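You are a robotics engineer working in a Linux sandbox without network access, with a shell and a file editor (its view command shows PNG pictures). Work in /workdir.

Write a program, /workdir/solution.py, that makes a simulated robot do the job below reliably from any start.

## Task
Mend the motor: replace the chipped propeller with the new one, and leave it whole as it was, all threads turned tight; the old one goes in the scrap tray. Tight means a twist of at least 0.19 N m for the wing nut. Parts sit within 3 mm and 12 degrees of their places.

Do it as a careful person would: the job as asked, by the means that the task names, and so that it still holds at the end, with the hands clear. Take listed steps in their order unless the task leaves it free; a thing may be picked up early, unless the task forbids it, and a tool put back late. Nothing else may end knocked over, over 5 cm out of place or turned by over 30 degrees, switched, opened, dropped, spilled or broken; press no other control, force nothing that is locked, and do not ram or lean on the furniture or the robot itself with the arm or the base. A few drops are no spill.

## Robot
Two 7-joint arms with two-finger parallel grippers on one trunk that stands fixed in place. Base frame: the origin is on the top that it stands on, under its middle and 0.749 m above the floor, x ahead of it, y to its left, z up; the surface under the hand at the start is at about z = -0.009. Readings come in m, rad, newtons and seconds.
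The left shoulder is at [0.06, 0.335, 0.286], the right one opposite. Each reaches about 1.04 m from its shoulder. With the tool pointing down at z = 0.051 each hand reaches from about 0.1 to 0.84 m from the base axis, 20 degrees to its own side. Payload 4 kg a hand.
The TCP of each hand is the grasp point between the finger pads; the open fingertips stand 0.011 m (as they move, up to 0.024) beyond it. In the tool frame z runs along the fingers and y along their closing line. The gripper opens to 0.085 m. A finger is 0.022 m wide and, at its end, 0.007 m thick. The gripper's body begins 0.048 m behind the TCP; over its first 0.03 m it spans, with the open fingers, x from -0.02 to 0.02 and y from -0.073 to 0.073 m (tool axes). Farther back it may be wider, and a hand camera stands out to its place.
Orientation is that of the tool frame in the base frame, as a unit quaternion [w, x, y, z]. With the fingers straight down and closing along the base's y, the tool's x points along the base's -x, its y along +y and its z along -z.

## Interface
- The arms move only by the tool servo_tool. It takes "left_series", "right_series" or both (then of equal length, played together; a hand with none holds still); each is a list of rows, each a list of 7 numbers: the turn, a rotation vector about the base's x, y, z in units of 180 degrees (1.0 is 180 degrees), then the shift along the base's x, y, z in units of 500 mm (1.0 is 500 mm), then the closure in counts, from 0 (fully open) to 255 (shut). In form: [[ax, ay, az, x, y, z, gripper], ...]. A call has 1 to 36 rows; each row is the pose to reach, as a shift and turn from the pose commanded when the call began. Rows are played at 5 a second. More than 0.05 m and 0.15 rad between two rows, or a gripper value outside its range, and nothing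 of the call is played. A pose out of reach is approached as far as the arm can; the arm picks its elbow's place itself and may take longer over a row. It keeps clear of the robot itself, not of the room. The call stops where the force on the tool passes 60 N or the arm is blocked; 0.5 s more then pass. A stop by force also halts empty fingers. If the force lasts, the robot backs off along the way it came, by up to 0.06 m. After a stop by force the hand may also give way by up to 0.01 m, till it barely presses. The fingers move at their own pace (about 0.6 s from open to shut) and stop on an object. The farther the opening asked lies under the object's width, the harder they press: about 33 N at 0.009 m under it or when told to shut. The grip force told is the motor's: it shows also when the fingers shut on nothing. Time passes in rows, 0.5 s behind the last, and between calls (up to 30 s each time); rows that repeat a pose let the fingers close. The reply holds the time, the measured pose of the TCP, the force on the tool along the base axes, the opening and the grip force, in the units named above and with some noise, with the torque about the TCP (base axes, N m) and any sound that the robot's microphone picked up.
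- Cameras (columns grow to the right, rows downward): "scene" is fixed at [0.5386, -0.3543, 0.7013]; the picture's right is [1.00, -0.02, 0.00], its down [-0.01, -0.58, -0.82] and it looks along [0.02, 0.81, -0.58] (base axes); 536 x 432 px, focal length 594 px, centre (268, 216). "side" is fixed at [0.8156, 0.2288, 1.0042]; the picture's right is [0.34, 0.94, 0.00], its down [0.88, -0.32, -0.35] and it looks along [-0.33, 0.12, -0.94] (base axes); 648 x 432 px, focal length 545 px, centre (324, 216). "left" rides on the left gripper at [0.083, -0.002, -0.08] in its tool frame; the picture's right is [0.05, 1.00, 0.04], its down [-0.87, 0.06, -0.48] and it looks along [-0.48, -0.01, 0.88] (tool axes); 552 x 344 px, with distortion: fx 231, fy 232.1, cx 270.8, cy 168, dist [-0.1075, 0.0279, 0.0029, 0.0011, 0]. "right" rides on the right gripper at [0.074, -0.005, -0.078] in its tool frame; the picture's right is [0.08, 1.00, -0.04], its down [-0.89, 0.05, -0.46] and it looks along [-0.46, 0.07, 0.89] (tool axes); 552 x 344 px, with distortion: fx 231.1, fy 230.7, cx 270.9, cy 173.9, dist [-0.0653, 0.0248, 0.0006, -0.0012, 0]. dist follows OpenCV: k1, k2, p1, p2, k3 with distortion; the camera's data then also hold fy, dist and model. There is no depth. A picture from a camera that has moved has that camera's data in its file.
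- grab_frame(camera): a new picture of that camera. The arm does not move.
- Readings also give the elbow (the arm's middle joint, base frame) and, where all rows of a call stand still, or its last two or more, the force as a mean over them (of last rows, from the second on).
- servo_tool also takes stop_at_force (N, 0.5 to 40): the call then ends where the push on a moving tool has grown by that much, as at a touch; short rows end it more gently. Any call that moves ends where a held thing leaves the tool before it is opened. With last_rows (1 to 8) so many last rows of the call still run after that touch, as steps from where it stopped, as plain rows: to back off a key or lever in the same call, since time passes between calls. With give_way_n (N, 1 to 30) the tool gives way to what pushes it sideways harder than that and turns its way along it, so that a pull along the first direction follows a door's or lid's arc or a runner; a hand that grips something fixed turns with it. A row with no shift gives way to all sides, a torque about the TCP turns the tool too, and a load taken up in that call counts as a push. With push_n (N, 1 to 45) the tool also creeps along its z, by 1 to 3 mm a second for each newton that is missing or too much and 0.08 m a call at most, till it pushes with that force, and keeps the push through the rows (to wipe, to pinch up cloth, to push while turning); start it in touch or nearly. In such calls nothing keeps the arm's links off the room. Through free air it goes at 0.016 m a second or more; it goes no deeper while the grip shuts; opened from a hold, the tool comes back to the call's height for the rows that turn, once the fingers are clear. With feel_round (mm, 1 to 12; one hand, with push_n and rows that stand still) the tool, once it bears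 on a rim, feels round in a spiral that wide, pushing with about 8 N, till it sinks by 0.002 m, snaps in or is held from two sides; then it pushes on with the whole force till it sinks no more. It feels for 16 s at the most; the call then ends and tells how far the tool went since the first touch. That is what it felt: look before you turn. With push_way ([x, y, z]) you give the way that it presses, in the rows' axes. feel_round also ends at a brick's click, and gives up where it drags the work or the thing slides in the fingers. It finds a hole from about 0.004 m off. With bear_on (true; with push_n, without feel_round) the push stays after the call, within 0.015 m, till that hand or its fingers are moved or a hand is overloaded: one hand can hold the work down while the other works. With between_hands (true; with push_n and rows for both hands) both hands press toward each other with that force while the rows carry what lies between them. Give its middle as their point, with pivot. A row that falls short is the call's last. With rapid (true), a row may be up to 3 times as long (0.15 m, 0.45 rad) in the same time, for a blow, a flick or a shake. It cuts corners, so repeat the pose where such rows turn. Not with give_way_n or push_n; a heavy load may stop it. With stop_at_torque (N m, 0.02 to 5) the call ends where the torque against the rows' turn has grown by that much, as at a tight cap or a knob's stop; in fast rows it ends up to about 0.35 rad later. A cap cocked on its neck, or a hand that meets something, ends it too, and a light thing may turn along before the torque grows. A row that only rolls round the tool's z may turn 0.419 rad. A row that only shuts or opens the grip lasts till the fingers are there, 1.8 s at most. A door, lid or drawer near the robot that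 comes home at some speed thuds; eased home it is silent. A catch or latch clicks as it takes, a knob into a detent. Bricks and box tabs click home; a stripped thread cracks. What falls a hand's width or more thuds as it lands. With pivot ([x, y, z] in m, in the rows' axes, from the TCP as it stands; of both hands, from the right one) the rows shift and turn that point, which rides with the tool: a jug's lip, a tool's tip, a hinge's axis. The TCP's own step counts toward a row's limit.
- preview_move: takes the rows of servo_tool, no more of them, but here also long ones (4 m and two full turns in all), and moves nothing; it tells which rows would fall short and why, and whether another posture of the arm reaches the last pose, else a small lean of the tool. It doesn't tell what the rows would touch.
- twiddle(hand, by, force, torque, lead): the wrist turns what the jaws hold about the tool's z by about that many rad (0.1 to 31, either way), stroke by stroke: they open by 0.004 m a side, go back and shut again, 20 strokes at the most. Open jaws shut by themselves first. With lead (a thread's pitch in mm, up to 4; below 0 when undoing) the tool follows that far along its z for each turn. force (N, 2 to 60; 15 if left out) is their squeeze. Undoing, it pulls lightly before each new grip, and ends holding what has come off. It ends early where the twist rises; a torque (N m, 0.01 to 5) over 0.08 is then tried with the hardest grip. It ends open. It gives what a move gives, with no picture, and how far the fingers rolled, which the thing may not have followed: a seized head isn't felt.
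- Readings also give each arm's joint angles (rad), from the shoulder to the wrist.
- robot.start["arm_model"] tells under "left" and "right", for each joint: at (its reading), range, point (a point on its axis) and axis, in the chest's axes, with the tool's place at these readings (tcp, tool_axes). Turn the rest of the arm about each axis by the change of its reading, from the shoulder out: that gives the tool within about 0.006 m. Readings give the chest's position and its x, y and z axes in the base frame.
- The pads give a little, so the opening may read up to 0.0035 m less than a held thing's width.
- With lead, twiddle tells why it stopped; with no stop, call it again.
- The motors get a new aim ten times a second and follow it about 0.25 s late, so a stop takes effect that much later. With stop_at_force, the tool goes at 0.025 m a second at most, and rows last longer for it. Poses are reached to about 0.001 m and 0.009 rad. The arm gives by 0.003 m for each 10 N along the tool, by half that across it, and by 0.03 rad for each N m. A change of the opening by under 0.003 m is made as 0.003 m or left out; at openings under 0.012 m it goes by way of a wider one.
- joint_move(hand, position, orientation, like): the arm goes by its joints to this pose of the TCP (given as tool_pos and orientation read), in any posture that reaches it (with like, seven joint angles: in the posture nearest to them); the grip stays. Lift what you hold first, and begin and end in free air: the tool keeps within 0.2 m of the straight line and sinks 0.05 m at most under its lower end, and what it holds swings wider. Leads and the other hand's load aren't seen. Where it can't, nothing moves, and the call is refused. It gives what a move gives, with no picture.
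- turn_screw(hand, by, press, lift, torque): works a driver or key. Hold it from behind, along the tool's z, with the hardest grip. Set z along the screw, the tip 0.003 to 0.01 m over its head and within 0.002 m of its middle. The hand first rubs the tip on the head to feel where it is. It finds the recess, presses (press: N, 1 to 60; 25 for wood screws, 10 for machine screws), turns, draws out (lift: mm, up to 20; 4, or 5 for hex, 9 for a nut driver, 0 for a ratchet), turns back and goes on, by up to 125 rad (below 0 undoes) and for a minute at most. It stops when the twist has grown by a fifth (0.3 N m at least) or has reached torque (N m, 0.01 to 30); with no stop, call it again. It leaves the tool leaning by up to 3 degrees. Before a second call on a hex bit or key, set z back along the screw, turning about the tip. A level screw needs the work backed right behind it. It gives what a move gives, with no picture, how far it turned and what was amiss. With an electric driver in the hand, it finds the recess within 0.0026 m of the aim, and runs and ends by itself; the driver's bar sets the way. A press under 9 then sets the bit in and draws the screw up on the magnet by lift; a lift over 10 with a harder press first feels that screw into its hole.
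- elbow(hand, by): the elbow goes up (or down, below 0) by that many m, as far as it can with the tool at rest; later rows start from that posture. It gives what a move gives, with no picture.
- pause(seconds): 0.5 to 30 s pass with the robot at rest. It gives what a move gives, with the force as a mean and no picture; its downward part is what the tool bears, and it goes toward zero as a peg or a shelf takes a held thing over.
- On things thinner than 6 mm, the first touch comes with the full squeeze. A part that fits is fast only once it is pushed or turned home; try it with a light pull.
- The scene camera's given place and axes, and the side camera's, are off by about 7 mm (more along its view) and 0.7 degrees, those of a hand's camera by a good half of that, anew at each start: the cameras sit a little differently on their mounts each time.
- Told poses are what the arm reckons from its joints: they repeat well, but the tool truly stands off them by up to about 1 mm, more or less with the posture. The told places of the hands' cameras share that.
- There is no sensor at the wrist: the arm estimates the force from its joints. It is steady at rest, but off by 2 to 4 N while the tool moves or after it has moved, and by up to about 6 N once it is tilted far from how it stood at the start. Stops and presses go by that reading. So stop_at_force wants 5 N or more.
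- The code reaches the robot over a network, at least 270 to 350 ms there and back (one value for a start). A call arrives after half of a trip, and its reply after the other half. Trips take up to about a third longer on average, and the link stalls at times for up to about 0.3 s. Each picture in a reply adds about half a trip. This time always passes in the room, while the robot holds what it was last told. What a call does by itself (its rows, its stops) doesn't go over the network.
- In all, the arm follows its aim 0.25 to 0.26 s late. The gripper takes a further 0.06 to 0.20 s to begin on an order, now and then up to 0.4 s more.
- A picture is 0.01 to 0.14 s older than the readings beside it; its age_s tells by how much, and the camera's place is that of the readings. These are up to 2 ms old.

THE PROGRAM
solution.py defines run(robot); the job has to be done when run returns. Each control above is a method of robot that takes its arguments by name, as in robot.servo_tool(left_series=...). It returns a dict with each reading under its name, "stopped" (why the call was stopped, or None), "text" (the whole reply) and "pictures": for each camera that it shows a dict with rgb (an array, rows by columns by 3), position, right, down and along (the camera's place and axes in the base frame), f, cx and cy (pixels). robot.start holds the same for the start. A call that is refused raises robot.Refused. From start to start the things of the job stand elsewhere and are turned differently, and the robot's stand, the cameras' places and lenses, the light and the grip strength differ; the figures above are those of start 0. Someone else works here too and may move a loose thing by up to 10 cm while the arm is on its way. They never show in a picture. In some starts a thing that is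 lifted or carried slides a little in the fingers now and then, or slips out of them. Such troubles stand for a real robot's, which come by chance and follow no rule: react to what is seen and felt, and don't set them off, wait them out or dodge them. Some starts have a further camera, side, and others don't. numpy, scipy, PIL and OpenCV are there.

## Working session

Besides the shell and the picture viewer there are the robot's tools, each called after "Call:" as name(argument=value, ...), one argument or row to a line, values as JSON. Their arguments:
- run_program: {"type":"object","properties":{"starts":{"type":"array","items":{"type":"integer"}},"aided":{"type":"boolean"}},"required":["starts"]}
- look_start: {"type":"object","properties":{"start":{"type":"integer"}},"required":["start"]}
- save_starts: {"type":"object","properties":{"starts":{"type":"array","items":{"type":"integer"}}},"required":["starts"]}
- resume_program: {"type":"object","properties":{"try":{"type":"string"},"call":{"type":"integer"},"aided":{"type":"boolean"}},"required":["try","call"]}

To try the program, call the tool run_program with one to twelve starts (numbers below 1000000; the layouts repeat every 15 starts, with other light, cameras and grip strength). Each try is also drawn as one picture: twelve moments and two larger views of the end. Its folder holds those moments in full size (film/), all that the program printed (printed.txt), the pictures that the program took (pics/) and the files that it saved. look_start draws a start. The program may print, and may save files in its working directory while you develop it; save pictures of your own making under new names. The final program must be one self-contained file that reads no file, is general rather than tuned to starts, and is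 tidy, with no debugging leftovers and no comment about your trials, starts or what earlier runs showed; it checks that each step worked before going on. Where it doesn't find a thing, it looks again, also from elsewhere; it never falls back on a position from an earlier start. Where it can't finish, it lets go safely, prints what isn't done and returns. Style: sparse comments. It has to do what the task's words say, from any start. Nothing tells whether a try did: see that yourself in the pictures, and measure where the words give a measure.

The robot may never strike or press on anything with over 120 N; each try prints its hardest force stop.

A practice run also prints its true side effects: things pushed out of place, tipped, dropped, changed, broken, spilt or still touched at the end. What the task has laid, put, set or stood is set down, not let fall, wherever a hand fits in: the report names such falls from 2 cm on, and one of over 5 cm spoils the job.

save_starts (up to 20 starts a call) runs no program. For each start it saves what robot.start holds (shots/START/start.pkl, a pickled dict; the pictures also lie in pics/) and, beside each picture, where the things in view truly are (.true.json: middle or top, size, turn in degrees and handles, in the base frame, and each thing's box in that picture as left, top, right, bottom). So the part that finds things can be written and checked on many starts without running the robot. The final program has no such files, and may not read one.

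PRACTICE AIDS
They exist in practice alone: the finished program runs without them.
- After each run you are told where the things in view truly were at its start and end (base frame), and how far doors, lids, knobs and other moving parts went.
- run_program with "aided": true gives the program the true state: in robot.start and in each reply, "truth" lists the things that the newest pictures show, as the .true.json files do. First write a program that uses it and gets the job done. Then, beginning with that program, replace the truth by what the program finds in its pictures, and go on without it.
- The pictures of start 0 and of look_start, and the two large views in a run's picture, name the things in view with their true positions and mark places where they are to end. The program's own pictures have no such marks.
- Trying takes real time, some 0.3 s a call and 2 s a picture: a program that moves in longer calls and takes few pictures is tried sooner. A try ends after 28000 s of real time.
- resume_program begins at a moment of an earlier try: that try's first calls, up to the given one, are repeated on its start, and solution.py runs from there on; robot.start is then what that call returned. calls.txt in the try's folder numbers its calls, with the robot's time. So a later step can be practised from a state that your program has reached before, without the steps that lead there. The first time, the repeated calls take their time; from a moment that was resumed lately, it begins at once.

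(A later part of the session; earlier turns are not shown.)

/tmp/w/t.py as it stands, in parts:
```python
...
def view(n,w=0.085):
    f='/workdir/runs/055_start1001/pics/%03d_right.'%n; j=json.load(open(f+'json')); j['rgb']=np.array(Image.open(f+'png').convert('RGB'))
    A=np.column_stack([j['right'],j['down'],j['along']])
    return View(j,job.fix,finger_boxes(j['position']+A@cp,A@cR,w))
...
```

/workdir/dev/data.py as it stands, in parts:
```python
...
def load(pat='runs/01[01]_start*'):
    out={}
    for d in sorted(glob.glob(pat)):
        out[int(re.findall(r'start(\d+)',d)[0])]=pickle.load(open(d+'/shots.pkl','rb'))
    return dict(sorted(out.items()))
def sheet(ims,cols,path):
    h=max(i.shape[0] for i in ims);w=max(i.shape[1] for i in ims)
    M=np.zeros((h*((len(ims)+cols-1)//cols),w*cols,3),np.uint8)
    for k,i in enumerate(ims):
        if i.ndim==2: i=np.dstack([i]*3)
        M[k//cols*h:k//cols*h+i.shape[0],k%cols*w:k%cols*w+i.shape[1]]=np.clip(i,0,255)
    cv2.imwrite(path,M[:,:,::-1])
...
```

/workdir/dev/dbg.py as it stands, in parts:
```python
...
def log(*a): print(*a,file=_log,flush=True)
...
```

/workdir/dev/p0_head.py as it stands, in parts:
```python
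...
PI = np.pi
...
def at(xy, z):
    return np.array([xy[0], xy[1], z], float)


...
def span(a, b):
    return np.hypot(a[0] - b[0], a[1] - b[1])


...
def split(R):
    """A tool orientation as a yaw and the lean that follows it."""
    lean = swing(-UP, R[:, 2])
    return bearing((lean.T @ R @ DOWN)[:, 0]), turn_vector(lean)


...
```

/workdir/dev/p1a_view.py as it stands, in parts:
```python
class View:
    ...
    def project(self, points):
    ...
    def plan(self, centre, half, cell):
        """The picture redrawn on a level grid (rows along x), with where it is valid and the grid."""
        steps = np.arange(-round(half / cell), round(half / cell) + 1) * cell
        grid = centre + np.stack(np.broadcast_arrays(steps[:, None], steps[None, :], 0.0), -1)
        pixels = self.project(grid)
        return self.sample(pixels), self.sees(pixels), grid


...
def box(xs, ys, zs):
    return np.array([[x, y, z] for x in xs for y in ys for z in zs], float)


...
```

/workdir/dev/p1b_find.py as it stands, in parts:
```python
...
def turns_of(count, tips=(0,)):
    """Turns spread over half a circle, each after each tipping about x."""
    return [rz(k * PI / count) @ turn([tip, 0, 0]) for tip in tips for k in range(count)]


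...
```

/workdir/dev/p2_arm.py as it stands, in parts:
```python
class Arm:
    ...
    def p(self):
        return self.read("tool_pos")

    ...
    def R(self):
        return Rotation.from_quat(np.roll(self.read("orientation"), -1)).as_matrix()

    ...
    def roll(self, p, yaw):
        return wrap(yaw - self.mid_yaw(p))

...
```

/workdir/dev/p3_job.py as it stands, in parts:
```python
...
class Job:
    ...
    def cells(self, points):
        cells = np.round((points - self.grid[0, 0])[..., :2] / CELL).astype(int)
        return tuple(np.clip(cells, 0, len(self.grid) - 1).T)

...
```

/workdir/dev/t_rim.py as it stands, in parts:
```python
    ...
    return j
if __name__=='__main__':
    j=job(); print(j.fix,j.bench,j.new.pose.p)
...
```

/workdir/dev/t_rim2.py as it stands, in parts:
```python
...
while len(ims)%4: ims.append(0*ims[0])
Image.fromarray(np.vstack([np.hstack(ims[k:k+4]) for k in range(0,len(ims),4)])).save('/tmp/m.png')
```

Call:
run_program(
  starts=[510,511,512,513,514,515,516,517,518,519,520,1035],
  aided=true,
)

```text
start 510: the program ran to its end; ended at 463 s after 213 calls; force stops 0; side effects: none; picture: runs/095_start510/film.png
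truly, at the start (base frame, m): new propeller middle [0.381, 0.322, 0.008], turned -70.0 degrees; zinc anode washer middle [0.505, 0.412, 0.099], turned 46.0 degrees; wing nut middle [0.505, 0.412, 0.114], turned 46.0 degrees; chipped propeller middle [0.505, 0.412, 0.078], turned 46.0 degrees; scrap tray top [0.649, 0.559, -0.006], turned 54.0 degrees; leaflet middle [0.399, 0.677, 0.123], turned 47.0 degrees
truly, at the end (base frame, m): new propeller middle [0.381, 0.322, 0.008], turned -70.0 degrees; zinc anode washer middle [0.601, 0.286, 0.003], turned -177.0 degrees; wing nut middle [0.525, 0.252, 0.001], turned 90.0 degrees; chipped propeller middle [0.505, 0.412, 0.078], turned 46.0 degrees; scrap tray top [0.649, 0.559, -0.006], turned 54.0 degrees
True
90

start 511: the program ran to its end; ended at 425 s after 198 calls; force stops 0; side effects: none; picture: runs/095_start511/film.png
truly, at the start (base frame, m): new propeller middle [0.288, 0.158, 0.009], turned -179.0 degrees; zinc anode washer middle [0.444, 0.307, 0.1], turned 44.0 degrees; wing nut middle [0.444, 0.307, 0.117], turned -48.0 degrees; chipped propeller middle [0.444, 0.307, 0.079], turned 44.0 degrees; scrap tray top [0.601, 0.43, -0.005], turned 26.0 degrees; leaflet middle [0.257, 0.589, 0.124], turned 49.0 degrees; scrap tray middle [0.601, 0.43, 0.003], turned 26.0 degrees
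truly, at the end (base frame, m): new propeller middle [0.288, 0.158, 0.009], turned -179.0 degrees; zinc anode washer middle [0.524, 0.157, -0.004], turned -35.0 degrees; wing nut middle [0.449, 0.147, 0.002], turned 60.0 degrees; chipped propeller middle [0.444, 0.307, 0.079], turned 44.0 degrees; scrap tray top [0.601, 0.43, -0.005], turned 26.0 degrees
True
180

start 512: the program ran to its end; ended at 408 s after 188 calls; force stops 0; side effects: none; picture: runs/095_start512/film.png
truly, at the start (base frame, m): new propeller middle [0.257, 0.358, 0.008], turned 137.0 degrees; zinc anode washer middle [0.467, 0.462, 0.1], turned 50.0 degrees; wing nut middle [0.467, 0.462, 0.118], turned -19.0 degrees; chipped propeller middle [0.467, 0.462, 0.078], turned 50.0 degrees; scrap tray top [0.575, 0.6, -0.005], turned 31.0 degrees; leaflet middle [0.225, 0.701, 0.124], turned 56.0 degrees; scrap tray middle [0.575, 0.6, 0.002], turned 31.0 degrees
truly, at the end (base frame, m): new propeller middle [0.257, 0.358, 0.008], turned 137.0 degrees; zinc anode washer middle [0.559, 0.324, 0.004], turned 120.0 degrees; wing nut middle [0.467, 0.302, 0.002], turned 90.0 degrees; chipped propeller middle [0.467, 0.462, 0.078], turned 50.0 degrees; scrap tray top [0.575, 0.6, -0.005], turned 31.0 degrees
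True
90

start 513: the program ran to its end; ended at 438 s after 203 calls; force stops 0; side effects: none; picture: runs/095_start513/film.png
truly, at the start (base frame, m): new propeller middle [0.281, 0.29, 0.011], turned -41.0 degrees; zinc anode washer middle [0.5, 0.37, 0.103], turned 44.0 degrees; wing nut middle [0.5, 0.37, 0.118], turned 44.0 degrees; chipped propeller middle [0.5, 0.37, 0.081], turned 44.0 degrees; scrap tray top [0.621, 0.512, -0.002], turned 33.0 degrees; leaflet middle [0.36, 0.656, 0.127], turned 31.0 degrees; scrap tray middle [0.621, 0.512, 0.005], turned 33.0 degrees; yellow plug middle [0.066, 0.166, 0.002], turned 86.0 degrees
truly, at the end (base frame, m): new propeller middle [0.281, 0.29, 0.011], turned -41.0 degrees; zinc anode washer middle [0.59, 0.23, 0.007], turned 120.0 degrees; wing nut middle [0.5, 0.209, 0.005], turned 60.0 degrees; chipped propeller middle [0.5, 0.37, 0.081], turned 44.0 degrees; scrap tray top [0.621, 0.512, -0.002], turned 33.0 degrees; scrap tray middle [0.621, 0.512, 0.005], turned 33.0 degrees; leaflet middle [0.36, 0.656, 0.127], turned 31.0 degrees
True
90

start 514: the program ran to its end; ended at 456 s after 210 calls; force stops 0; side effects: none; picture: runs/095_start514/film.png
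truly, at the start (base frame, m): new propeller middle [0.478, 0.155, 0.01], turned -42.0 degrees; zinc anode washer middle [0.531, 0.378, 0.101], turned 43.0 degrees; wing nut middle [0.531, 0.378, 0.117], turned -139.0 degrees; chipped propeller middle [0.531, 0.378, 0.08], turned 43.0 degrees; scrap tray top [0.667, 0.496, -0.004], turned 50.0 degrees; leaflet middle [0.368, 0.677, 0.126], turned 45.0 degrees; scrap tray middle [0.667, 0.496, 0.004], turned 50.0 degrees; yellow plug middle [0.111, 0.157, 0.001], turned 62.0 degrees
truly, at the end (base frame, m): new propeller middle [0.478, 0.155, 0.01], turned -42.0 degrees; zinc anode washer middle [0.389, 0.291, 0.006], turned 46.0 degrees; wing nut middle [0.617, 0.238, 0.003], turned 120.0 degrees; chipped propeller middle [0.532, 0.378, 0.08], turned 39.0 degrees; scrap tray top [0.667, 0.496, -0.004], turned 50.0 degrees; scrap tray middle [0.667, 0.496, 0.004], turned 50.0 degrees
False
90

start 515: the program ran to its end; ended at 368 s after 169 calls; force stops 0; side effects: none; picture: runs/095_start515/film.png
truly, at the start (base frame, m): new propeller middle [0.423, 0.225, 0.012], turned -171.0 degrees; zinc anode washer middle [0.467, 0.446, 0.104], turned 52.0 degrees; wing nut middle [0.467, 0.446, 0.119], turned 52.0 degrees; chipped propeller middle [0.467, 0.446, 0.082], turned 52.0 degrees; scrap tray top [0.595, 0.593, -0.001], turned 60.0 degrees; leaflet middle [0.231, 0.627, 0.128], turned 38.0 degrees
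truly, at the end (base frame, m): new propeller middle [0.423, 0.225, 0.012], turned -171.0 degrees; zinc anode washer middle [0.639, 0.378, 0.0], turned 37.0 degrees; wing nut middle [0.558, 0.31, 0.006], turned 120.0 degrees; chipped propeller middle [0.467, 0.446, 0.082], turned 52.0 degrees; scrap tray top [0.595, 0.593, -0.001], turned 60.0 degrees; scrap tray middle [0.595, 0.593, 0.006], turned 60.0 degrees
END a part has got away

start 516: the program ran to its end; ended at 366 s after 169 calls; force stops 0; side effects: none; picture: runs/095_start516/film.png
truly, at the start (base frame, m): new propeller middle [0.244, -0.323, 0.016], turned 113.0 degrees; zinc anode washer middle [0.209, -0.601, 0.108], turned -88.0 degrees; wing nut middle [0.209, -0.601, 0.126], turned -119.0 degrees; chipped propeller middle [0.209, -0.601, 0.086], turned -88.0 degrees; scrap tray top [0.214, -0.81, 0.002], turned -96.0 degrees; yellow plug middle [0.396, -0.124, 0.007], turned -134.0 degrees; scrap tray middle [0.214, -0.81, 0.01], turned -96.0 degrees
truly, at the end (base frame, m): new propeller middle [0.244, -0.323, 0.016], turned 113.0 degrees; zinc anode washer middle [0.021, -0.447, 0.004], turned -20.0 degrees; wing nut middle [0.319, -0.477, 0.01], turned -180.0 degrees; chipped propeller middle [0.209, -0.601, 0.086], turned -88.0 degrees; scrap tray top [0.214, -0.81, 0.002], turned -96.0 degrees; scrap tray middle [0.214, -0.81, 0.01], turned -96.0 degrees
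The wing nut is not where it should be; looking for it.
END a part has got away

start 517: the program ran to its end; ended at 460 s after 209 calls; force stops 0; side effects: none; picture: runs/095_start517/film.png
truly, at the start (base frame, m): new propeller middle [0.492, 0.188, 0.012], turned -152.0 degrees; zinc anode washer middle [0.468, 0.384, 0.104], turned 47.0 degrees; wing nut middle [0.468, 0.384, 0.119], turned 47.0 degrees; chipped propeller middle [0.468, 0.384, 0.082], turned 47.0 degrees; scrap tray top [0.585, 0.554, -0.001], turned 60.0 degrees; leaflet middle [0.315, 0.633, 0.128], turned 57.0 degrees; scrap tray middle [0.585, 0.554, 0.006], turned 60.0 degrees
truly, at the end (base frame, m): new propeller middle [0.492, 0.188, 0.012], turned -152.0 degrees; zinc anode washer middle [0.337, 0.234, 0.008], turned -180.0 degrees; wing nut middle [0.608, 0.304, 0.006], turned 120.0 degrees; chipped propeller middle [0.468, 0.384, 0.082], turned 47.0 degrees; scrap tray top [0.585, 0.554, -0.001], turned 60.0 degrees; yellow plug middle [0.071, 0.143, 0.003], turned 106.0 degrees
True
90

start 518: the program ran to its end; ended at 421 s after 192 calls; force stops 0; side effects: none; picture: runs/095_start518/film.png
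truly, at the start (base frame, m): new propeller middle [0.339, 0.211, 0.009], turned 15.0 degrees; zinc anode washer middle [0.498, 0.416, 0.1], turned 48.0 degrees; wing nut middle [0.498, 0.416, 0.118], turned -72.0 degrees; chipped propeller middle [0.498, 0.416, 0.079], turned 48.0 degrees; scrap tray top [0.606, 0.558, -0.005], turned 53.0 degrees; leaflet middle [0.209, 0.585, 0.124], turned 54.0 degrees; yellow plug middle [0.096, 0.184, -0.001], turned -5.0 degrees; scrap tray middle [0.606, 0.558, 0.003], turned 53.0 degrees
truly, at the end (base frame, m): new propeller middle [0.339, 0.211, 0.009], turned 15.0 degrees; zinc anode washer middle [0.593, 0.277, 0.005], turned -31.0 degrees; wing nut middle [0.499, 0.255, 0.002], turned 91.0 degrees; chipped propeller middle [0.498, 0.416, 0.079], turned 48.0 degrees; scrap tray top [0.606, 0.558, -0.005], turned 53.0 degrees; leaflet middle [0.209, 0.585, 0.124], turned 54.0 degrees; scrap tray middle [0.606, 0.558, 0.003], turned 53.0 degrees
True
90

start 519: the program ran to its end; ended at 344 s after 158 calls; force stops 0; side effects: none; picture: runs/095_start519/film.png
truly, at the start (base frame, m): new propeller middle [0.247, 0.198, 0.012], turned 92.0 degrees; zinc anode washer middle [0.437, 0.33, 0.104], turned 47.0 degrees; wing nut middle [0.437, 0.33, 0.121], turned 86.0 degrees; chipped propeller middle [0.437, 0.33, 0.082], turned 47.0 degrees; scrap tray top [0.554, 0.49, -0.001], turned 31.0 degrees; leaflet middle [0.228, 0.601, 0.128], turned 30.0 degrees; scrap tray middle [0.554, 0.49, 0.006], turned 31.0 degrees
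truly, at the end (base frame, m): new propeller middle [0.247, 0.198, 0.012], turned 92.0 degrees; zinc anode washer middle [0.491, 0.164, 0.0], turned 112.0 degrees; wing nut middle [0.437, 0.17, 0.006], turned 60.0 degrees; chipped propeller middle [0.437, 0.33, 0.082], turned 47.0 degrees; scrap tray top [0.554, 0.49, -0.001], turned 31.0 degrees; scrap tray middle [0.554, 0.49, 0.006], turned 31.0 degrees
END a part has got away

start 520: the program ran to its end; ended at 452 s after 209 calls; force stops 0; side effects: none; picture: runs/095_start520/film.png
truly, at the start (base frame, m): new propeller middle [0.252, 0.343, 0.007], turned -7.0 degrees; zinc anode washer middle [0.484, 0.414, 0.099], turned 49.0 degrees; wing nut middle [0.484, 0.414, 0.114], turned 49.0 degrees; chipped propeller middle [0.484, 0.414, 0.077], turned 49.0 degrees; scrap tray top [0.604, 0.547, -0.006], turned 43.0 degrees; leaflet middle [0.36, 0.69, 0.123], turned 52.0 degrees; scrap tray middle [0.604, 0.547, 0.001], turned 43.0 degrees
truly, at the end (base frame, m): new propeller middle [0.252, 0.343, 0.007], turned -7.0 degrees; zinc anode washer middle [0.581, 0.275, 0.003], turned -30.0 degrees; wing nut middle [0.483, 0.253, 0.001], turned 90.0 degrees; chipped propeller middle [0.484, 0.414, 0.077], turned 49.0 degrees; scrap tray top [0.604, 0.547, -0.006], turned 43.0 degrees
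True
90

start 1035: the program ran to its end; ended at 396 s after 182 calls; force stops 0; side effects: none; picture: runs/095_start1035/film.png
truly, at the start (base frame, m): new propeller middle [0.381, 0.322, 0.008], turned -70.0 degrees; zinc anode washer middle [0.505, 0.412, 0.099], turned 46.0 degrees; wing nut middle [0.505, 0.412, 0.114], turned 46.0 degrees; chipped propeller middle [0.505, 0.412, 0.078], turned 46.0 degrees; scrap tray top [0.649, 0.559, -0.006], turned 54.0 degrees; leaflet middle [0.399, 0.677, 0.123], turned 47.0 degrees; yellow plug middle [0.092, 0.183, -0.002], turned 9.0 degrees
truly, at the end (base frame, m): new propeller middle [0.381, 0.322, 0.008], turned -70.0 degrees; zinc anode washer middle [0.622, 0.282, -0.005], turned 172.0 degrees; wing nut middle [0.545, 0.257, 0.001], turned 90.0 degrees; chipped propeller middle [0.505, 0.411, 0.078], turned 46.0 degrees; scrap tray top [0.649, 0.559, -0.006], turned 54.0 degrees; scrap tray middle [0.649, 0.559, 0.002], turned 54.0 degrees
The washer is not where it should be; looking for it.
END a part has got away
```

```bash
cd /workdir && for s in 515 519 1035 512; do echo == $s; grep -B5 -A1 DROPPED runs/095_start$s/log.txt | tail -7 | cut -c1-220; done; grep closed runs/095_start51[0237]/log.txt | grep -v "lean \[ *-\?0\.[0-9]* *-\?0\.[0-9]* *\]" | cut -c1-220; cd dev; sed -i "s/and 'free' in s\['job'\]\]/and 'free' in s['job'] and isinstance(s['job']['motor'],tuple)]/" t_set.py; python t_set.py; time python t_ev.py; grep -v " ok " /tmp/ev.txt | cut -c1-150
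```

```text
== 515
   eased t=356.0 p [0.6184 0.3897 0.0224] err [-0.3 -0.3  0.6] yaw 159.3 roll -0.47 lean [ 3.9 11.3] F [-1.1  0.3 -1.4] Mz 0.01 open 0.0281  
   closed t=357.3 p [0.6184 0.3897 0.0225] err [-0.3 -0.3  0.7] yaw 159.3 roll -0.47 lean [ 3.9 11.3] F [-1.   0.5 -1.3] Mz 0.02 open 0.0266  
   go t=358.8 p [0.6211 0.3884 0.0344] err [ 0.3 -0.5  0.2] yaw 159.3 roll -0.47 lean [ 3.9 11.3] F [-0.1 -0.2 -2.7] Mz 0.01 open 0.0266  
   go t=360.9 p [0.6394 0.3815 0.1282] err [-0.3 -0.4  0.9] yaw 159.3 roll -0.45 lean [ 3.9 11.3] F [-1.   2.7  0.6] Mz 0.05 open 0.0266  
   go t=362.2 p [0.6397 0.3823 0.1618] err [0. 0. 0.] yaw 159.4 roll -0.45 lean [ 4.  11.2] F [-1.3  0.9  0.3] Mz 0.08 open 0.0 stopped in row 4 (left hand): the held thing left the tool; the commanded pose is now the me
   DROPPED t=362.2 p [0.6397 0.3823 0.1618] err [0. 0. 0.] yaw 159.4 roll -0.45 lean [ 4.  11.2] F [-1.3  0.9  0.3] Mz 0.08 open 0.0 stopped in row 4 (left hand): the held thing left the tool; the commanded pose is now t
== 519
again washer #39 [0.5276 0.1967 0.0001] yaw 122.4 tilt 0.0 score 0.60 ERR [0.6 0.7 0.1] yaw 13.4 tilt 0
   eased t=332.6 p [0.5248 0.1942 0.0229] err [-0.4 -0.3  0.3] yaw 42.8 roll -2.11 lean [ 18.  -19.6] F [ 0.3 -1.7  0.8] Mz 0.15 open 0.0279  
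   closed t=333.8 p [0.5248 0.1942 0.0228] err [-0.4 -0.3  0.2] yaw 42.8 roll -2.11 lean [ 18.  -19.6] F [ 0.2 -1.3  1.4] Mz 0.1 open 0.026  
   go t=335.4 p [0.5214 0.1903 0.0336] err [ 0.6 -0.3  0.1] yaw 42.8 roll -2.10 lean [ 18.  -19.6] F [ 0.2 -1.6 -0.5] Mz 0.12 open 0.026  
   go t=337.5 p [0.4902 0.1613 0.1192] err [0. 0. 0.] yaw 42.7 roll -2.02 lean [ 18.4 -19.8] F [-0.8 -2.4 -0.1] Mz -0.08 open 0.0 stopped in row 6 (left hand): the held thing left the tool; the commanded pose is now the 
   DROPPED t=337.5 p [0.4902 0.1613 0.1192] err [0. 0. 0.] yaw 42.7 roll -2.02 lean [ 18.4 -19.8] F [-0.8 -2.4 -0.1] Mz -0.08 open 0.0 stopped in row 6 (left hand): the held thing left the tool; the commanded pose is now
== 1035
--
   closed t=382.1 p [0.6239 0.3033 0.018 ] err [-0.2  0.2  0.1] yaw -41.5 roll 2.46 lean [-12.  -13.5] F [-0.3  1.1  1.4] Mz 0.17 open 0.0276  
   go t=383.5 p [0.6213 0.3059 0.0299] err [0.2 0.1 0.5] yaw -41.5 roll 2.46 lean [-12.  -13.5] F [-0.3  0.2 -0.7] Mz 0.06 open 0.0276  
   go t=385.6 p [0.5994 0.3254 0.1199] err [ 0.2 -0.1 -0.3] yaw -41.5 roll 2.42 lean [-12.  -13.5] F [-0.7  0.4 -0.7] Mz 0.14 open 0.0276  
   go t=387.6 p [0.5991 0.3255 0.1727] err [-0.1 -0.  -0.6] yaw -41.5 roll 2.42 lean [-12.  -13.5] F [-0.4  0.1 -0.7] Mz 0.19 open 0.0276  
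   go t=390.8 p [0.6029 0.3092 0.173 ] err [0. 0. 0.] yaw -93.3 roll 1.55 lean [ 10.8 -36.6] F [ 0.5  0.7 -0.7] Mz 0.11 open 0.0 stopped in row 13 (left hand): the held thing left the tool; the commanded pose is now the 
   DROPPED t=390.8 p [0.6029 0.3092 0.173 ] err [0. 0. 0.] yaw -93.3 roll 1.55 lean [ 10.8 -36.6] F [ 0.5  0.7 -0.7] Mz 0.11 open 0.0 stopped in row 13 (left hand): the held thing left the tool; the commanded pose is now
== 512
runs/095_start510/log.txt:   closed t=361.2 p [0.596  0.2832 0.0141] err [-0.1 -0.1  0.5] yaw -163.5 roll 0.38 lean [ 16.2 -54.5] F [ 0.2 -2.   3. ] Mz 0.33 open 0.0258  
runs/095_start512/log.txt:   closed t=310.1 p [0.5619 0.3253 0.0192] err [0.4 0.  0.2] yaw 170.8 roll -0.15 lean [ 4.4 26.8] F [ 0.3 -0.8  1.5] Mz -0.11 open 0.0276  
runs/095_start513/log.txt:   closed t=350.9 p [0.576  0.226  0.0172] err [-0.5  0.2  0.4] yaw -165.9 roll 0.44 lean [ 14.3 -58.1] F [-0.5 -4.3  2.9] Mz 0.57 open 0.026  
runs/095_start517/log.txt:   closed t=360.3 p [0.338  0.2321 0.0225] err [-0.1  0.3 -0.2] yaw 96.8 roll -1.11 lean [26.6  3.1] F [-0.5 -0.4  1.9] Mz -0.03 open 0.026  
337
[(('flat', 'FALSE'), 1), (('flat', 'miss'), 11), (('flat', 'ok'), 207), (('lean', 'FALSE'), 4), (('lean', 'miss'), 16), (('lean', 'ok'), 20), (('none', 'FALSE'), 12), (('none', 'miss'), 6), (('rim', 'FALSE'), 5), (('rim', 'miss'), 46), (('rim', 'off'), 2), (('rim', 'ok'), 7)] 1.6970674811275968
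063_421#21       h0.22 n3 lean miss   | 293mm t20 0.39/0.90 free-25; 321mm t125 0.48/0.78 free-20
063_421#24       h0.33 n3 lean miss   | 414mm t39 0.62/0.88 free-148; 153mm t109 0.59/1.06 free-30
063_421#27       h0.33 n3 lean miss   | 430mm t34 0.41/1.09 free-181; 166mm t92 0.56/0.56 free-30
063_421#30       h0.33 n3 lean FALSE 155.3 | 495mm t0 0.49/0.65 free-115; 155mm t84 0.62/0.60 free-35
063_421#33       h0.33 n3 lean miss   | 301mm t28 0.44/0.75 free-28; 256mm t101 0.74/1.01 free-25
063_421#37       h0.33 n3 lean FALSE 98.5 | 633mm t0 0.49/0.65 free-346; 99mm t72 0.63/0.51 free-70
063_421#41       h0.22 n3 lean miss   | 294mm t0 0.37/0.55 free-25; 161mm t111 0.46/0.90 free-29
063_421#44       h0.33 n3 lean miss   | 296mm t30 0.46/0.84 free-25; 151mm t106 0.57/0.90 free-35
063_421#47       h0.33 n3 lean FALSE 144.6 | 414mm t0 0.46/0.65 free-39; 145mm t67 0.71/0.40 free-35
063_421#51       h0.22 n3 lean miss   | 236mm t0 0.35/0.55 free-28; 375mm t91 0.51/0.73 free-7
063_421#54       h0.33 n3 lean miss   | 296mm t32 0.50/0.89 free-25; 438mm t128 0.76/0.79 free-14
063_421#59       h0.33 n3 lean miss   | 820mm t22 0.45/0.80 free-29; 774mm t119 0.74/1.05 free-46
063_421#62       h0.33 n3 lean miss   | 91mm t25 0.40/0.71 free-78; 475mm t120 0.70/1.00 free-55
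063_421#65       h0.33 n3 lean miss   | 654mm t0 0.50/0.55 free-18; 439mm t113 0.79/0.81 free-14
063_421#70       h0.33 n3 lean miss   | 814mm t18 0.47/0.74 free-25; 775mm t120 0.79/1.04 free-46
063_421#73       h0.33 n3 lean miss   | 87mm t26 0.41/0.75 free-76; 476mm t120 0.71/0.95 free-55
063_421#76       h0.33 n3 lean FALSE 794.0 | 177mm t29 0.46/0.40 free-18; 794mm t82 0.83/0.74 free-18
063_423#43       h0.22 n3 rim  miss   | 153mm t0 0.37/0.65 free-74; 3mm t78 0.39/0.52 free-45
063_423#46       h0.33 n3 rim  miss   | 311mm t44 0.44/0.62 free56; 177mm t108 0.60/0.91 free-32
063_423#49       h0.33 n3 rim  miss   | 459mm t19 0.39/1.10 free-203; 186mm t84 0.63/0.75 free-22
063_423#52       h0.33 n3 rim  miss   | 3mm t0 0.49/0.55 free-45; 334mm t92 0.62/0.98 free-25
063_429#33       h0.22 n3 rim  miss   | 337mm t0 0.48/0.65 free-81; 16mm t79 0.50/0.80 free-16
063_429#36       h0.33 n3 rim  miss   | 458mm t30 0.60/0.91 free-182; 455mm t102 0.57/0.97 free-115
063_429#39       h0.33 n3 rim  off   8.3 | 8mm t27 0.61/0.45 free-16; 198mm t86 0.78/0.72 free-35
063_431#50       h0.22 n3 rim  miss   | 234mm t22 0.31/0.84 free-25; 163mm t106 0.43/0.72 free-21
063_431#53       h0.33 n3 rim  miss   | 213mm t18 0.49/1.26 free-35; 354mm t86 0.63/1.06 free-25
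063_431#56       h0.33 n3 rim  miss   | 219mm t0 0.43/0.65 free-40; 231mm t97 0.62/0.65 free-20
063_431#59       h0.33 n3 rim  miss   | 92mm t21 0.42/0.54 free-46; 107mm t67 0.56/0.91 free-30
063_431#62       h0.33 n3 rim  FALSE 311.7 | 303mm t0 0.42/0.55 free-40; 312mm t50 0.80/0.75 free-15
063_431#66       h0.33 n3 rim  miss   | 232mm t20 0.48/0.75 free-29; 428mm t100 0.58/1.11 free-170
063_431#69       h0.33 n3 rim  miss   | 43mm t0 0.41/0.55 free-60; 744mm t86 0.58/0.80 free25
063_431#72       h0.33 n3 rim  FALSE 861.4 | 712mm t0 0.48/0.65 free-125; 861mm t81 0.70/0.55 free78
063_432#40       h0.33 n3 lean miss   | 9mm t33 0.45/0.63 free11; 206mm t116 0.63/0.98 free-28
063_432#46       h0.33 n3 lean miss   | 121mm t25 0.48/0.52 free-57; 361mm t100 0.64/1.45 free-36
063_432#49       h0.33 n3 lean miss   | 369mm t0 0.46/0.65 free-46; 403mm t93 0.68/1.01 free-25
070_429#10       h0.22 n3 rim  miss   | 337mm t0 0.41/0.65 free-81; 31mm t98 0.39/0.75 free-14
070_429#13       h0.33 n3 rim  miss   | 450mm t0 0.53/0.65 free-111; 199mm t94 0.53/0.95 free-30
070_429#16       h0.33 n3 rim  off   12.0 | 12mm t38 0.62/0.45 free-21; 198mm t93 0.72/1.02 free-35
070_429#20       h0.22 n3 rim  miss   | 337mm t0 0.45/0.65 free-81; 10mm t88 0.54/0.63 free-15
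070_429#23       h0.33 n3 rim  FALSE 305.0 | 463mm t0 0.63/0.65 free-146; 305mm t104 0.57/0.49 free-25
070_429#27       h0.22 n3 rim  miss   | 325mm t27 0.38/0.82 free-25; 197mm t88 0.60/0.73 free-35
070_429#30       h0.33 n3 rim  miss   | 321mm t0 0.40/0.55 free-21; 359mm t117 0.57/0.96 free-58
070_429#33       h0.33 n3 rim  FALSE 117.8 | 334mm t15 0.44/0.80 free-78; 118mm t91 0.59/0.45 free-39
070_429#38       h0.22 n3 rim  miss   | 203mm t38 0.38/0.47 free52; 20mm t78 0.47/0.79 free-14
075_427#37       h0.22 n0 none FALSE  | ? t0 0.87/0.55 free60; ? t116 0.49/0.88 free-21
081_435#80       h0.22 n0 none FALSE  | ? t0 0.79/0.55 free40; ? t91 0.39/0.82 free-57; ? t0 0.23/0.55 free-65
081_437#64       h0.22 n0 none FALSE  | ? t0 0.82/0.55 free61; ? t107 0.43/0.57 free-64
081_438#30       h0.22 n0 none FALSE  | ? t0 0.80/0.55 free67; ? t92 0.51/0.57 free-25
081_438#64       h0.22 n0 none FALSE  | ? t0 0.82/0.55 free49; ? t110 0.41/0.58 free-11
081_438#70       h0.22 n0 none FALSE  | ? t0 0.85/0.55 free46; ? t107 0.42/0.63 free-11
081_441#59       h0.22 n0 none FALSE  | ? t0 0.78/0.55 free18; ? t77 0.60/0.96 free-32; ? t0 0.25/0.55 free-65
081_442#63       h0.22 n0 none FALSE  | ? t0 0.77/0.55 free-18; ? t130 0.48/0.78 free-15
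081_442#69       h0.22 n0 none FALSE  | ? t0 0.77/0.55 free-18; ? t111 0.52/1.01 free-35
081_442#75       h0.22 n0 none FALSE  | ? t0 0.77/0.55 free-18; ? t129 0.48/0.77 free-15
081_443#27       h0.22 n3 flat miss   | 855mm t21 0.29/0.77 free-67; 788mm t94 0.31/0.48 free-7; 908mm t0 0.18/0.55 free-67
081_443#30       h0.33 n3 flat miss   | 944mm t0 0.41/0.65 free-47; 1020mm t83 0.46/0.98 free-120; 919mm t0 0.20/0.55 free-67
081_443#33       h0.33 n3 flat miss   | 940mm t19 0.51/1.35 free-35; 1017mm t115 0.72/1.03 free-123; 900mm t0 0.33/0.55 free-67
081_443#36       h0.33 n3 flat miss   | 981mm t0 0.40/0.65 free-94; 1001mm t95 0.67/1.03 free-21; 903mm t0 0.27/0.55 free-67
081_443#39       h0.33 n3 flat FALSE 892.1 | 948mm t0 0.36/0.55 free-28; 892mm t114 0.48/0.40 free-40; 901mm t0 0.18/0.55 free-67
081_443#43       h0.22 n3 flat miss   | 813mm t18 0.35/0.48 free-57; 832mm t110 0.44/0.50 free-60
081_443#46       h0.33 n3 flat miss   | 940mm t0 0.39/0.55 free-22; 1176mm t117 0.49/0.84 free-107
081_443#49       h0.33 n3 flat miss   | 948mm t0 0.35/0.55 free-28; 834mm t80 0.52/0.80 free-61
081_443#52       h0.33 n3 flat miss   | 990mm t16 0.53/1.11 free-76; 1002mm t97 0.72/1.06 free-21
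081_443#55       h0.33 n3 flat miss   | 930mm t29 0.45/0.66 free-27; 1003mm t96 0.67/1.11 free-21
081_443#58       h0.33 n3 flat miss   | 1134mm t0 0.44/0.55 free25; 1125mm t129 0.77/0.99 free-95
081_448#84       h0.22 n0 none FALSE  | ? t0 0.83/0.55 free18; ? t77 0.42/0.83 free-60
081_449#35       h0.22 n0 none miss   | ? t43 0.39/0.66 free60; ? t125 0.38/0.84 free-14
081_449#38       h0.33 n0 none FALSE  | ? t0 0.46/0.65 free-34; ? t104 0.60/0.48 free67
081_449#44       h0.22 n0 none miss   | ? t0 0.38/0.55 free-29; ? t90 0.46/0.65 free-20
081_449#47       h0.33 n0 none miss   | ? t28 0.43/0.77 free-67; ? t87 0.52/0.90 free-64
081_449#50       h0.33 n0 none miss   | ? t37 0.55/0.92 free-108; ? t105 0.64/0.95 free-35
081_449#53       h0.33 n0 none miss   | ? t16 0.45/1.16 free-45; ? t129 0.76/1.01 free-58
081_449#56       h0.33 n0 none miss   | ? t0 0.37/0.55 free-32; ? t113 0.45/0.58 free-38
095_510#43       h0.22 n3 rim  miss   | 14mm t37 0.38/0.79 free56; 2mm t92 0.52/0.61 free56
095_510#46       h0.22 n3 rim  miss   | 280mm t0 0.40/0.55 free-21; 101mm t101 0.36/0.43 free-20
095_510#49       h0.33 n3 rim  miss   | 15mm t55 0.44/0.84 free51; 103mm t92 0.53/0.66 free-22
095_510#52       h0.33 n3 rim  miss   | 8mm t47 0.46/0.67 free51; 3mm t94 0.61/0.62 free56
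095_512#42       h0.22 n3 rim  miss   | 426mm t32 0.40/0.87 free-25; 249mm t92 0.54/0.76 free-11
095_512#48       h0.33 n3 rim  miss   | 249mm t31 0.46/0.56 free-25; 4mm t87 0.62/0.65 free66
095_513#43       h0.22 n3 rim  miss   | 247mm t25 0.38/0.67 free-18; 2mm t91 0.50/0.54 free62
095_513#46       h0.22 n3 rim  miss   | 249mm t29 0.42/0.68 free-18; 3mm t89 0.49/0.54 free62
095_513#49       h0.33 n3 rim  miss   | 249mm t20 0.40/0.79 free-57; 471mm t117 0.51/0.98 free-92
095_513#52       h0.33 n3 rim  miss   | 446mm t0 0.47/0.65 free-65; 294mm t113 0.62/1.01 free-32
095_514#42       h0.22 n3 rim  miss   | 85mm t24 0.29/0.83 free21; 202mm t85 0.37/0.49 free-60
095_514#45       h0.22 n3 rim  miss   | 156mm t28 0.41/0.88 free-43; 136mm t90 0.38/0.53 free-14
095_514#48       h0.33 n3 rim  miss   | 218mm t0 0.38/0.55 free-50; 150mm t87 0.53/0.88 free-27
095_514#51       h0.33 n3 rim  miss   | 486mm t0 0.46/0.65 free-49; 190mm t112 0.60/0.92 free-32
095_517#43       h0.22 n3 rim  miss   | 232mm t15 0.38/0.67 free-28; 5mm t104 0.52/0.57 free59
095_517#46       h0.22 n3 rim  miss   | 8mm t0 0.37/0.55 free63; 242mm t114 0.60/1.00 free-35
095_517#49       h0.33 n3 rim  miss   | 499mm t0 0.48/0.65 free-131; 211mm t101 0.62/1.00 free-22
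095_517#52       h0.33 n3 rim  miss   | 210mm t38 0.48/0.87 free-56; 468mm t107 0.59/0.82 free-87
095_518#32       h0.33 n3 flat miss   | 2mm t23 0.58/0.64 free63; 244mm t101 0.49/0.55 free-35
095_518#40       h0.22 n3 rim  miss   | 255mm t0 0.39/0.55 free-32; 218mm t67 0.39/0.43 free-30
095_518#46       h0.33 n3 rim  miss   | 9mm t0 0.36/0.55 free65; 8mm t90 0.47/0.54 free60
095_518#49       h0.33 n3 rim  miss   | 511mm t16 0.38/1.02 free-115; 290mm t107 0.64/0.88 free-35
095_520#43       h0.22 n3 rim  miss   | 253mm t40 0.36/0.62 free-21; 19mm t94 0.52/0.96 free63
095_520#49       h0.33 n3 rim  FALSE 332.2 | 1mm t44 0.51/0.55 free63; 332mm t87 0.62/0.52 free-29
095_520#52       h0.33 n3 rim  miss   | 1mm t35 0.44/0.55 free67; 112mm t115 0.59/0.83 free-5
094_1035#0       h0.22 n3 rim  miss   | 241mm t16 0.35/0.70 free-5; 9mm t97 0.52/0.65 free53
094_1035#3       h0.33 n3 rim  miss   | 6mm t47 0.44/0.54 free57; 12mm t95 0.58/0.74 free53
094_1035#6       h0.33 n3 rim  miss   | 366mm t28 0.51/0.84 free-28; 110mm t106 0.58/0.69 free-25
094_1035#9       h0.33 n3 rim  miss   | 362mm t37 0.54/0.99 free-25; 210mm t88 0.56/0.73 free-35
094_1035#12      h0.33 n3 rim  miss   | 243mm t31 0.46/0.94 free-39; 5mm t77 0.49/0.54 free57
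real	4m55.259s
user	9m31.025s
sys	0m10.184s
```

```bash
cd /workdir/dev && cat > t_v.py <<'E'
from t_set import *
C=pickle.load(open('/workdir/dev/wset.pkl','rb'))
ims=[];done=set()
for c in C:
    t=c['t']
    if not t or min(t['tilt'],180-t['tilt'])<10: continue
    key=(c['name'].split('#')[0],tuple(np.round(t['centre'],2)))
    if key in done: continue
    done.add(key)
    for m in c['ms']:
        v=view(m); px=v.project(np.array(t['centre'])); S=3;h=22;x0,y0=(px-h).astype(int)
        im=np.array(Image.open(m['file']).convert('RGB').crop((x0,y0,x0+2*h,y0+2*h)).resize((2*h*S,)*2,Image.BICUBIC))
        cv2.putText(im,c['name']+' %d'%t['tilt'],(2,10),0,.35,(255,255,0)); ims.append(im)
sheet(ims,12,'/tmp/m.png'); print(t)
print([c['t'] for c in C if c['name'].startswith('095_510#43')])
E
python t_v.py
```

```text
{'centre': array([0.616, 0.292, 0.003]), 'tilt': 90}
[{'name': 'zinc anode washer', 'centre': [0.601, 0.286, 0.003], 'size': [0.028, 0.028, 0.009], 'yaw': -177.0, 'tilt': 90, 'foot_top_z': [-0.015, 0.022]}]
```

View /tmp/m.png

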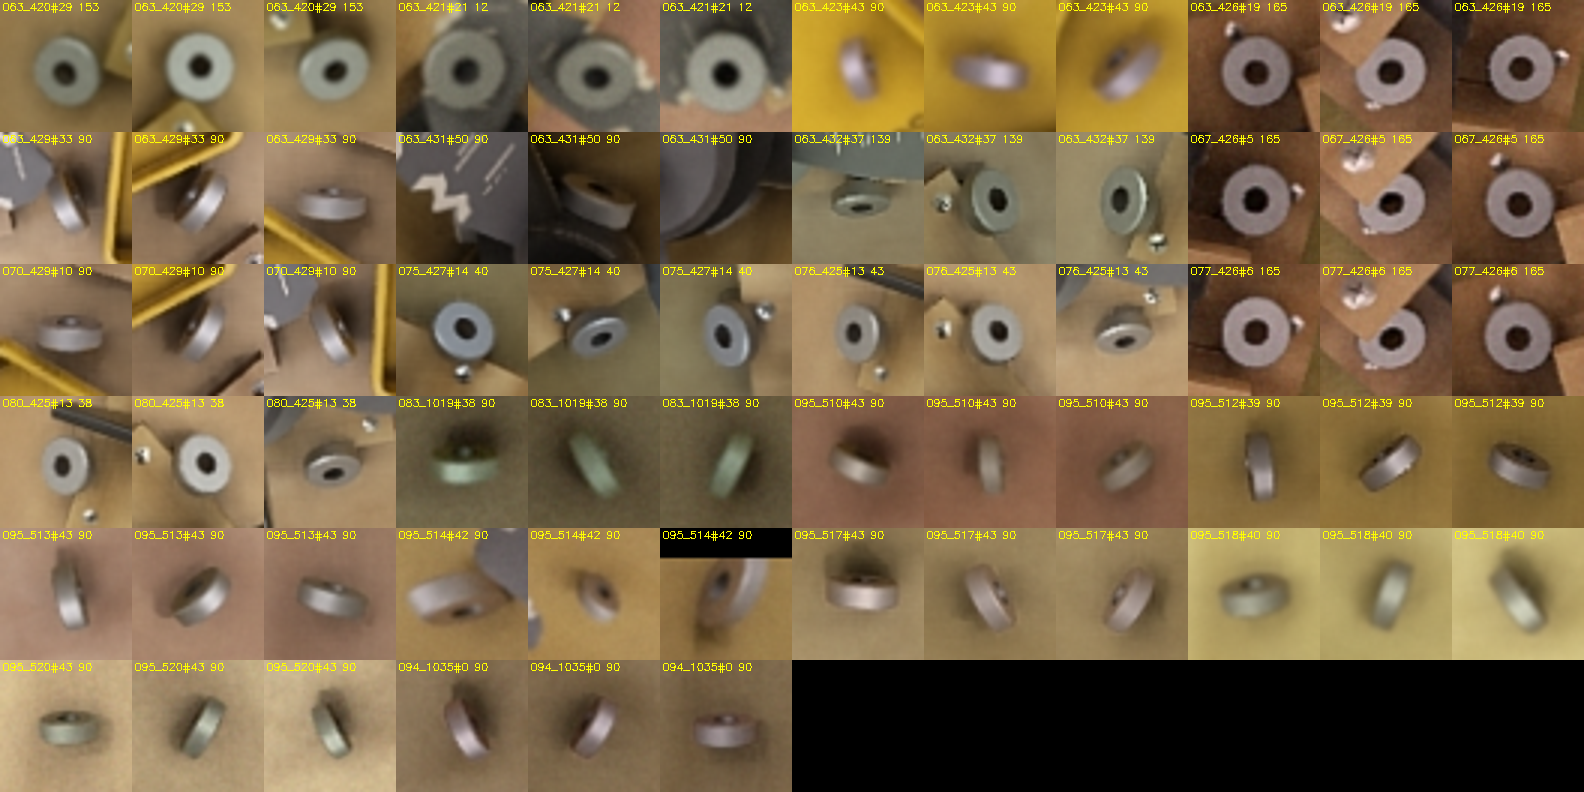

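```bash
cd /workdir/dev && cat > t_bar.py <<'E'
from t_set import *
from multiprocessing import Pool
C=pickle.load(open('/workdir/dev/wset.pkl','rb'))
def bars(views,centre,half,a,inner,outer,comb,cell=0.0015):
    turns=turns_of(18,[PI/2])
    S=[]
    for view in views:
        image,valid,grid=view.plan(centre,half,cell)
        L=np.log(cv2.GaussianBlur(image,(0,0),1.0)+12)
        tint=L[...,2]-a*L[...,:2].mean(2)
        tint=np.where(valid,tint,np.nan)
        def around(points,R): return [np.roll(tint,-k,(0,1)) for k in np.round((points@R.T)[:,:2]/cell).astype(int)]
        S.append([np.min(around(inner,R),0)-np.fmax.reduce(around(outer,R)) for R in turns])
    S=np.nan_to_num(np.array(S),nan=-1)
    S=np.sort(S,0)[1] if comb=='med' else np.sort(S,0)[1:].mean(0)
    k=np.unravel_index(np.argmax(S),S.shape)
    return S,grid,turns
IN=box((-0.006,0,0.006),(0,),(0,))
OUT=np.vstack([box((-0.008,0,0.008),(0,),(-0.009,0.009)),box((-0.019,0.019),(0,),(-0.004,0.004))])
def one(i):
    c=C[i]; j=mkjob(c['state']); vs=[view(m) for m in c['ms']]; t=c['t']; o=[]
    kind='none' if not t else 'flat' if min(t['tilt'],180-t['tilt'])<10 else 'rim' if abs(t['tilt']-90)<10 else 'lean'
    eye=np.mean([v.eye for v in vs],0); z=j.bench+0.025
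    for a in (1,0.75,0.5):
        t0=time.process_time()
        S,grid,turns=bars(vs,at(eye,z),1.15*(eye[2]-z),a,IN,OUT,'med')
        s=S.max(0); near=np.linalg.norm((grid-(t['centre'] if t else 9))[...,:2],axis=2)<0.02
        k=np.unravel_index(np.argmax(np.where(near,s,-9)),s.shape); f=np.unravel_index(np.argmax(np.where(near,-9,s)),s.shape)
        o.append((s[k] if near.any() else -1,span(grid[k],t['centre'])*1e3 if t else 0,s[f],j.clutter[j.cells(grid[f])],time.process_time()-t0,*((grid[f]-j.shaft)@j.motor.R)[:2]))
    return c['name'],kind,np.array(o)
if __name__=='__main__':
    ids=[i for i,c in enumerate(C) if c['t'] and (min(c['t']['tilt'],180-c['t']['tilt'])>10 or i%2==0)]
    with Pool(2) as p: R=p.map(one,ids,1)
    pickle.dump(R,open('/tmp/bar.pkl','wb'))
    for n,k,o in R:
        if k=='rim': print(n,' | '.join('%.2f %2.0fmm f%.2f'%tuple(r[:3]) for r in o))
    F=np.array([o[:,2] for n,k,o in R]); print(np.percentile(F,[50,90,97,100],axis=0).round(3),np.mean([o[:,4] for n,k,o in R]))
E
time python t_bar.py
```

```text
063_423#43 0.70  1mm f0.15 | 0.73  1mm f0.14 | 0.76  4mm f0.12
063_423#46 0.65  4mm f0.09 | 0.70  4mm f0.05 | 0.69  4mm f0.06
063_423#49 0.46  1mm f0.04 | 0.46  3mm f0.03 | 0.49  3mm f0.04
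063_423#52 0.22  1mm f0.18 | 0.29  1mm f0.08 | 0.40  1mm f0.09
063_423#55 0.56  4mm f0.03 | 0.58  5mm f0.03 | 0.67  5mm f0.04
063_429#33 0.18  0mm f0.06 | 0.22  2mm f0.04 | 0.22  4mm f0.03
063_429#36 0.18  2mm f0.05 | 0.23  3mm f0.04 | 0.23  3mm f0.05
063_429#39 0.12  2mm f0.02 | 0.15  3mm f0.03 | 0.16  1mm f0.02
063_431#50 -0.01 19mm f0.04 | -0.00  3mm f0.06 | -0.01  1mm f0.06
063_431#53 -0.00 17mm f0.14 | 0.00  7mm f0.06 | 0.05  4mm f0.06
063_431#56 0.04  4mm f0.18 | 0.15  6mm f0.07 | 0.28  6mm f0.04
063_431#59 -0.02 10mm f0.08 | -0.06  8mm f0.09 | -0.09  8mm f0.10
063_431#62 -0.00 18mm f0.14 | -0.00 19mm f0.12 | -0.01 19mm f0.15
063_431#66 -0.03 20mm f0.09 | 0.05  7mm f0.09 | 0.07  6mm f0.09
063_431#69 -0.03 20mm f0.05 | -0.15 20mm f0.02 | -0.26 20mm f0.07
063_431#72 -1.00 309mm f0.19 | -1.00 309mm f0.14 | -1.00 309mm f0.17
070_429#10 0.17  3mm f0.05 | 0.23  4mm f0.04 | 0.24  4mm f0.07
070_429#13 0.21  1mm f0.05 | 0.23  3mm f0.04 | 0.23  3mm f0.07
070_429#16 0.14  1mm f0.04 | 0.18  2mm f0.03 | 0.16  2mm f0.04
070_429#20 0.19  3mm f0.05 | 0.23  3mm f0.03 | 0.23  4mm f0.06
070_429#23 0.19  1mm f0.05 | 0.22  3mm f0.04 | 0.24  3mm f0.07
070_429#27 -0.00 19mm f0.02 | -0.01 17mm f0.06 | -0.02 17mm f0.08
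070_429#30 -0.00  7mm f0.20 | -0.00  4mm f0.08 | -0.00  7mm f0.09
070_429#33 0.16  2mm f0.04 | 0.22  2mm f0.03 | 0.28  4mm f0.06
070_429#38 0.13  1mm f0.02 | 0.25  3mm f0.03 | 0.31  3mm f0.06
070_429#41 0.12  2mm f0.08 | 0.22  3mm f0.05 | 0.28  2mm f0.08
083_1019#38 0.20  2mm f0.01 | 0.28  2mm f0.01 | 0.33  2mm f0.09
095_510#43 0.19  1mm f0.01 | 0.21  2mm f0.04 | 0.23  2mm f0.09
095_510#46 0.19  2mm f0.07 | 0.21  2mm f0.08 | 0.23  2mm f0.13
095_510#49 0.18  1mm f0.01 | 0.20  1mm f0.05 | 0.21  1mm f0.07
095_510#52 0.15  0mm f0.02 | 0.21  0mm f0.03 | 0.25  0mm f0.07
095_512#39 0.41  1mm f0.02 | 0.47  4mm f0.04 | 0.55  5mm f0.06
095_512#42 0.34  1mm f0.05 | 0.43  3mm f0.05 | 0.44  4mm f0.06
095_512#45 0.43  2mm f0.08 | 0.50  4mm f0.11 | 0.50  4mm f0.10
095_512#48 0.24  8mm f0.03 | 0.35  5mm f0.07 | 0.43  6mm f0.13
095_513#43 0.21  3mm f0.01 | 0.21  4mm f0.01 | 0.23  4mm f0.03
095_513#46 0.19  2mm f0.02 | 0.20  2mm f0.02 | 0.20  2mm f0.03
095_513#49 0.17  2mm f0.02 | 0.17  3mm f0.02 | 0.18  4mm f0.03
095_513#52 0.16  1mm f0.06 | 0.15  3mm f0.07 | 0.14  3mm f0.11
095_514#42 0.18  1mm f0.16 | 0.27  1mm f0.15 | 0.30  1mm f0.15
095_514#45 -1.00 19mm f0.02 | -1.00 19mm f0.03 | -1.00 19mm f0.04
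095_514#48 0.19  2mm f0.13 | 0.26  3mm f0.13 | 0.32  3mm f0.12
095_514#51 0.31  1mm f0.08 | 0.31  1mm f0.08 | 0.34  3mm f0.08
095_517#43 0.21  1mm f0.01 | 0.24  1mm f0.04 | 0.26  1mm f0.05
095_517#46 0.24  2mm f0.07 | 0.25  2mm f0.07 | 0.25  2mm f0.15
095_517#49 0.22  0mm f0.20 | 0.23  0mm f0.18 | 0.24  2mm f0.18
095_517#52 0.13  1mm f0.04 | 0.20  1mm f0.03 | 0.24  1mm f0.09
095_518#40 0.24  3mm f0.00 | 0.24  4mm f0.02 | 0.19  4mm f0.10
095_518#43 0.21  5mm f0.01 | 0.21  3mm f0.02 | 0.17  5mm f0.12
095_518#46 0.24  3mm f0.08 | 0.21  3mm f0.07 | 0.16  3mm f0.05
095_518#49 0.19  4mm f0.12 | 0.14  2mm f0.04 | 0.10  4mm f0.07
095_520#43 0.17  2mm f0.01 | 0.12  2mm f0.01 | 0.05  2mm f0.02
095_520#46 0.14  2mm f0.02 | 0.12  3mm f0.04 | 0.08  3mm f0.06
095_520#49 0.15  3mm f0.02 | 0.11  3mm f0.01 | 0.07  3mm f0.03
095_520#52 0.13  2mm f0.02 | 0.11  2mm f0.03 | 0.06  2mm f0.03
094_1035#0 0.28  3mm f0.09 | 0.32  4mm f0.11 | 0.33  3mm f0.10
094_1035#3 0.27  3mm f0.13 | 0.31  3mm f0.13 | 0.36  5mm f0.12
094_1035#6 0.09  3mm f0.05 | 0.21  2mm f0.04 | 0.27  2mm f0.06
094_1035#9 0.16  2mm f0.15 | 0.24  1mm f0.13 | 0.29  3mm f0.13
094_1035#12 0.24  5mm f0.01 | 0.30  5mm f0.04 | 0.36  6mm f0.14
[[0.07  0.054 0.074]
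 [0.209 0.116 0.134]
 [0.257 0.179 0.205]
 [0.446 0.405 0.325]] 0.4249598733779903
real	2m20.270s
user	4m12.400s
sys	0m21.035s
```

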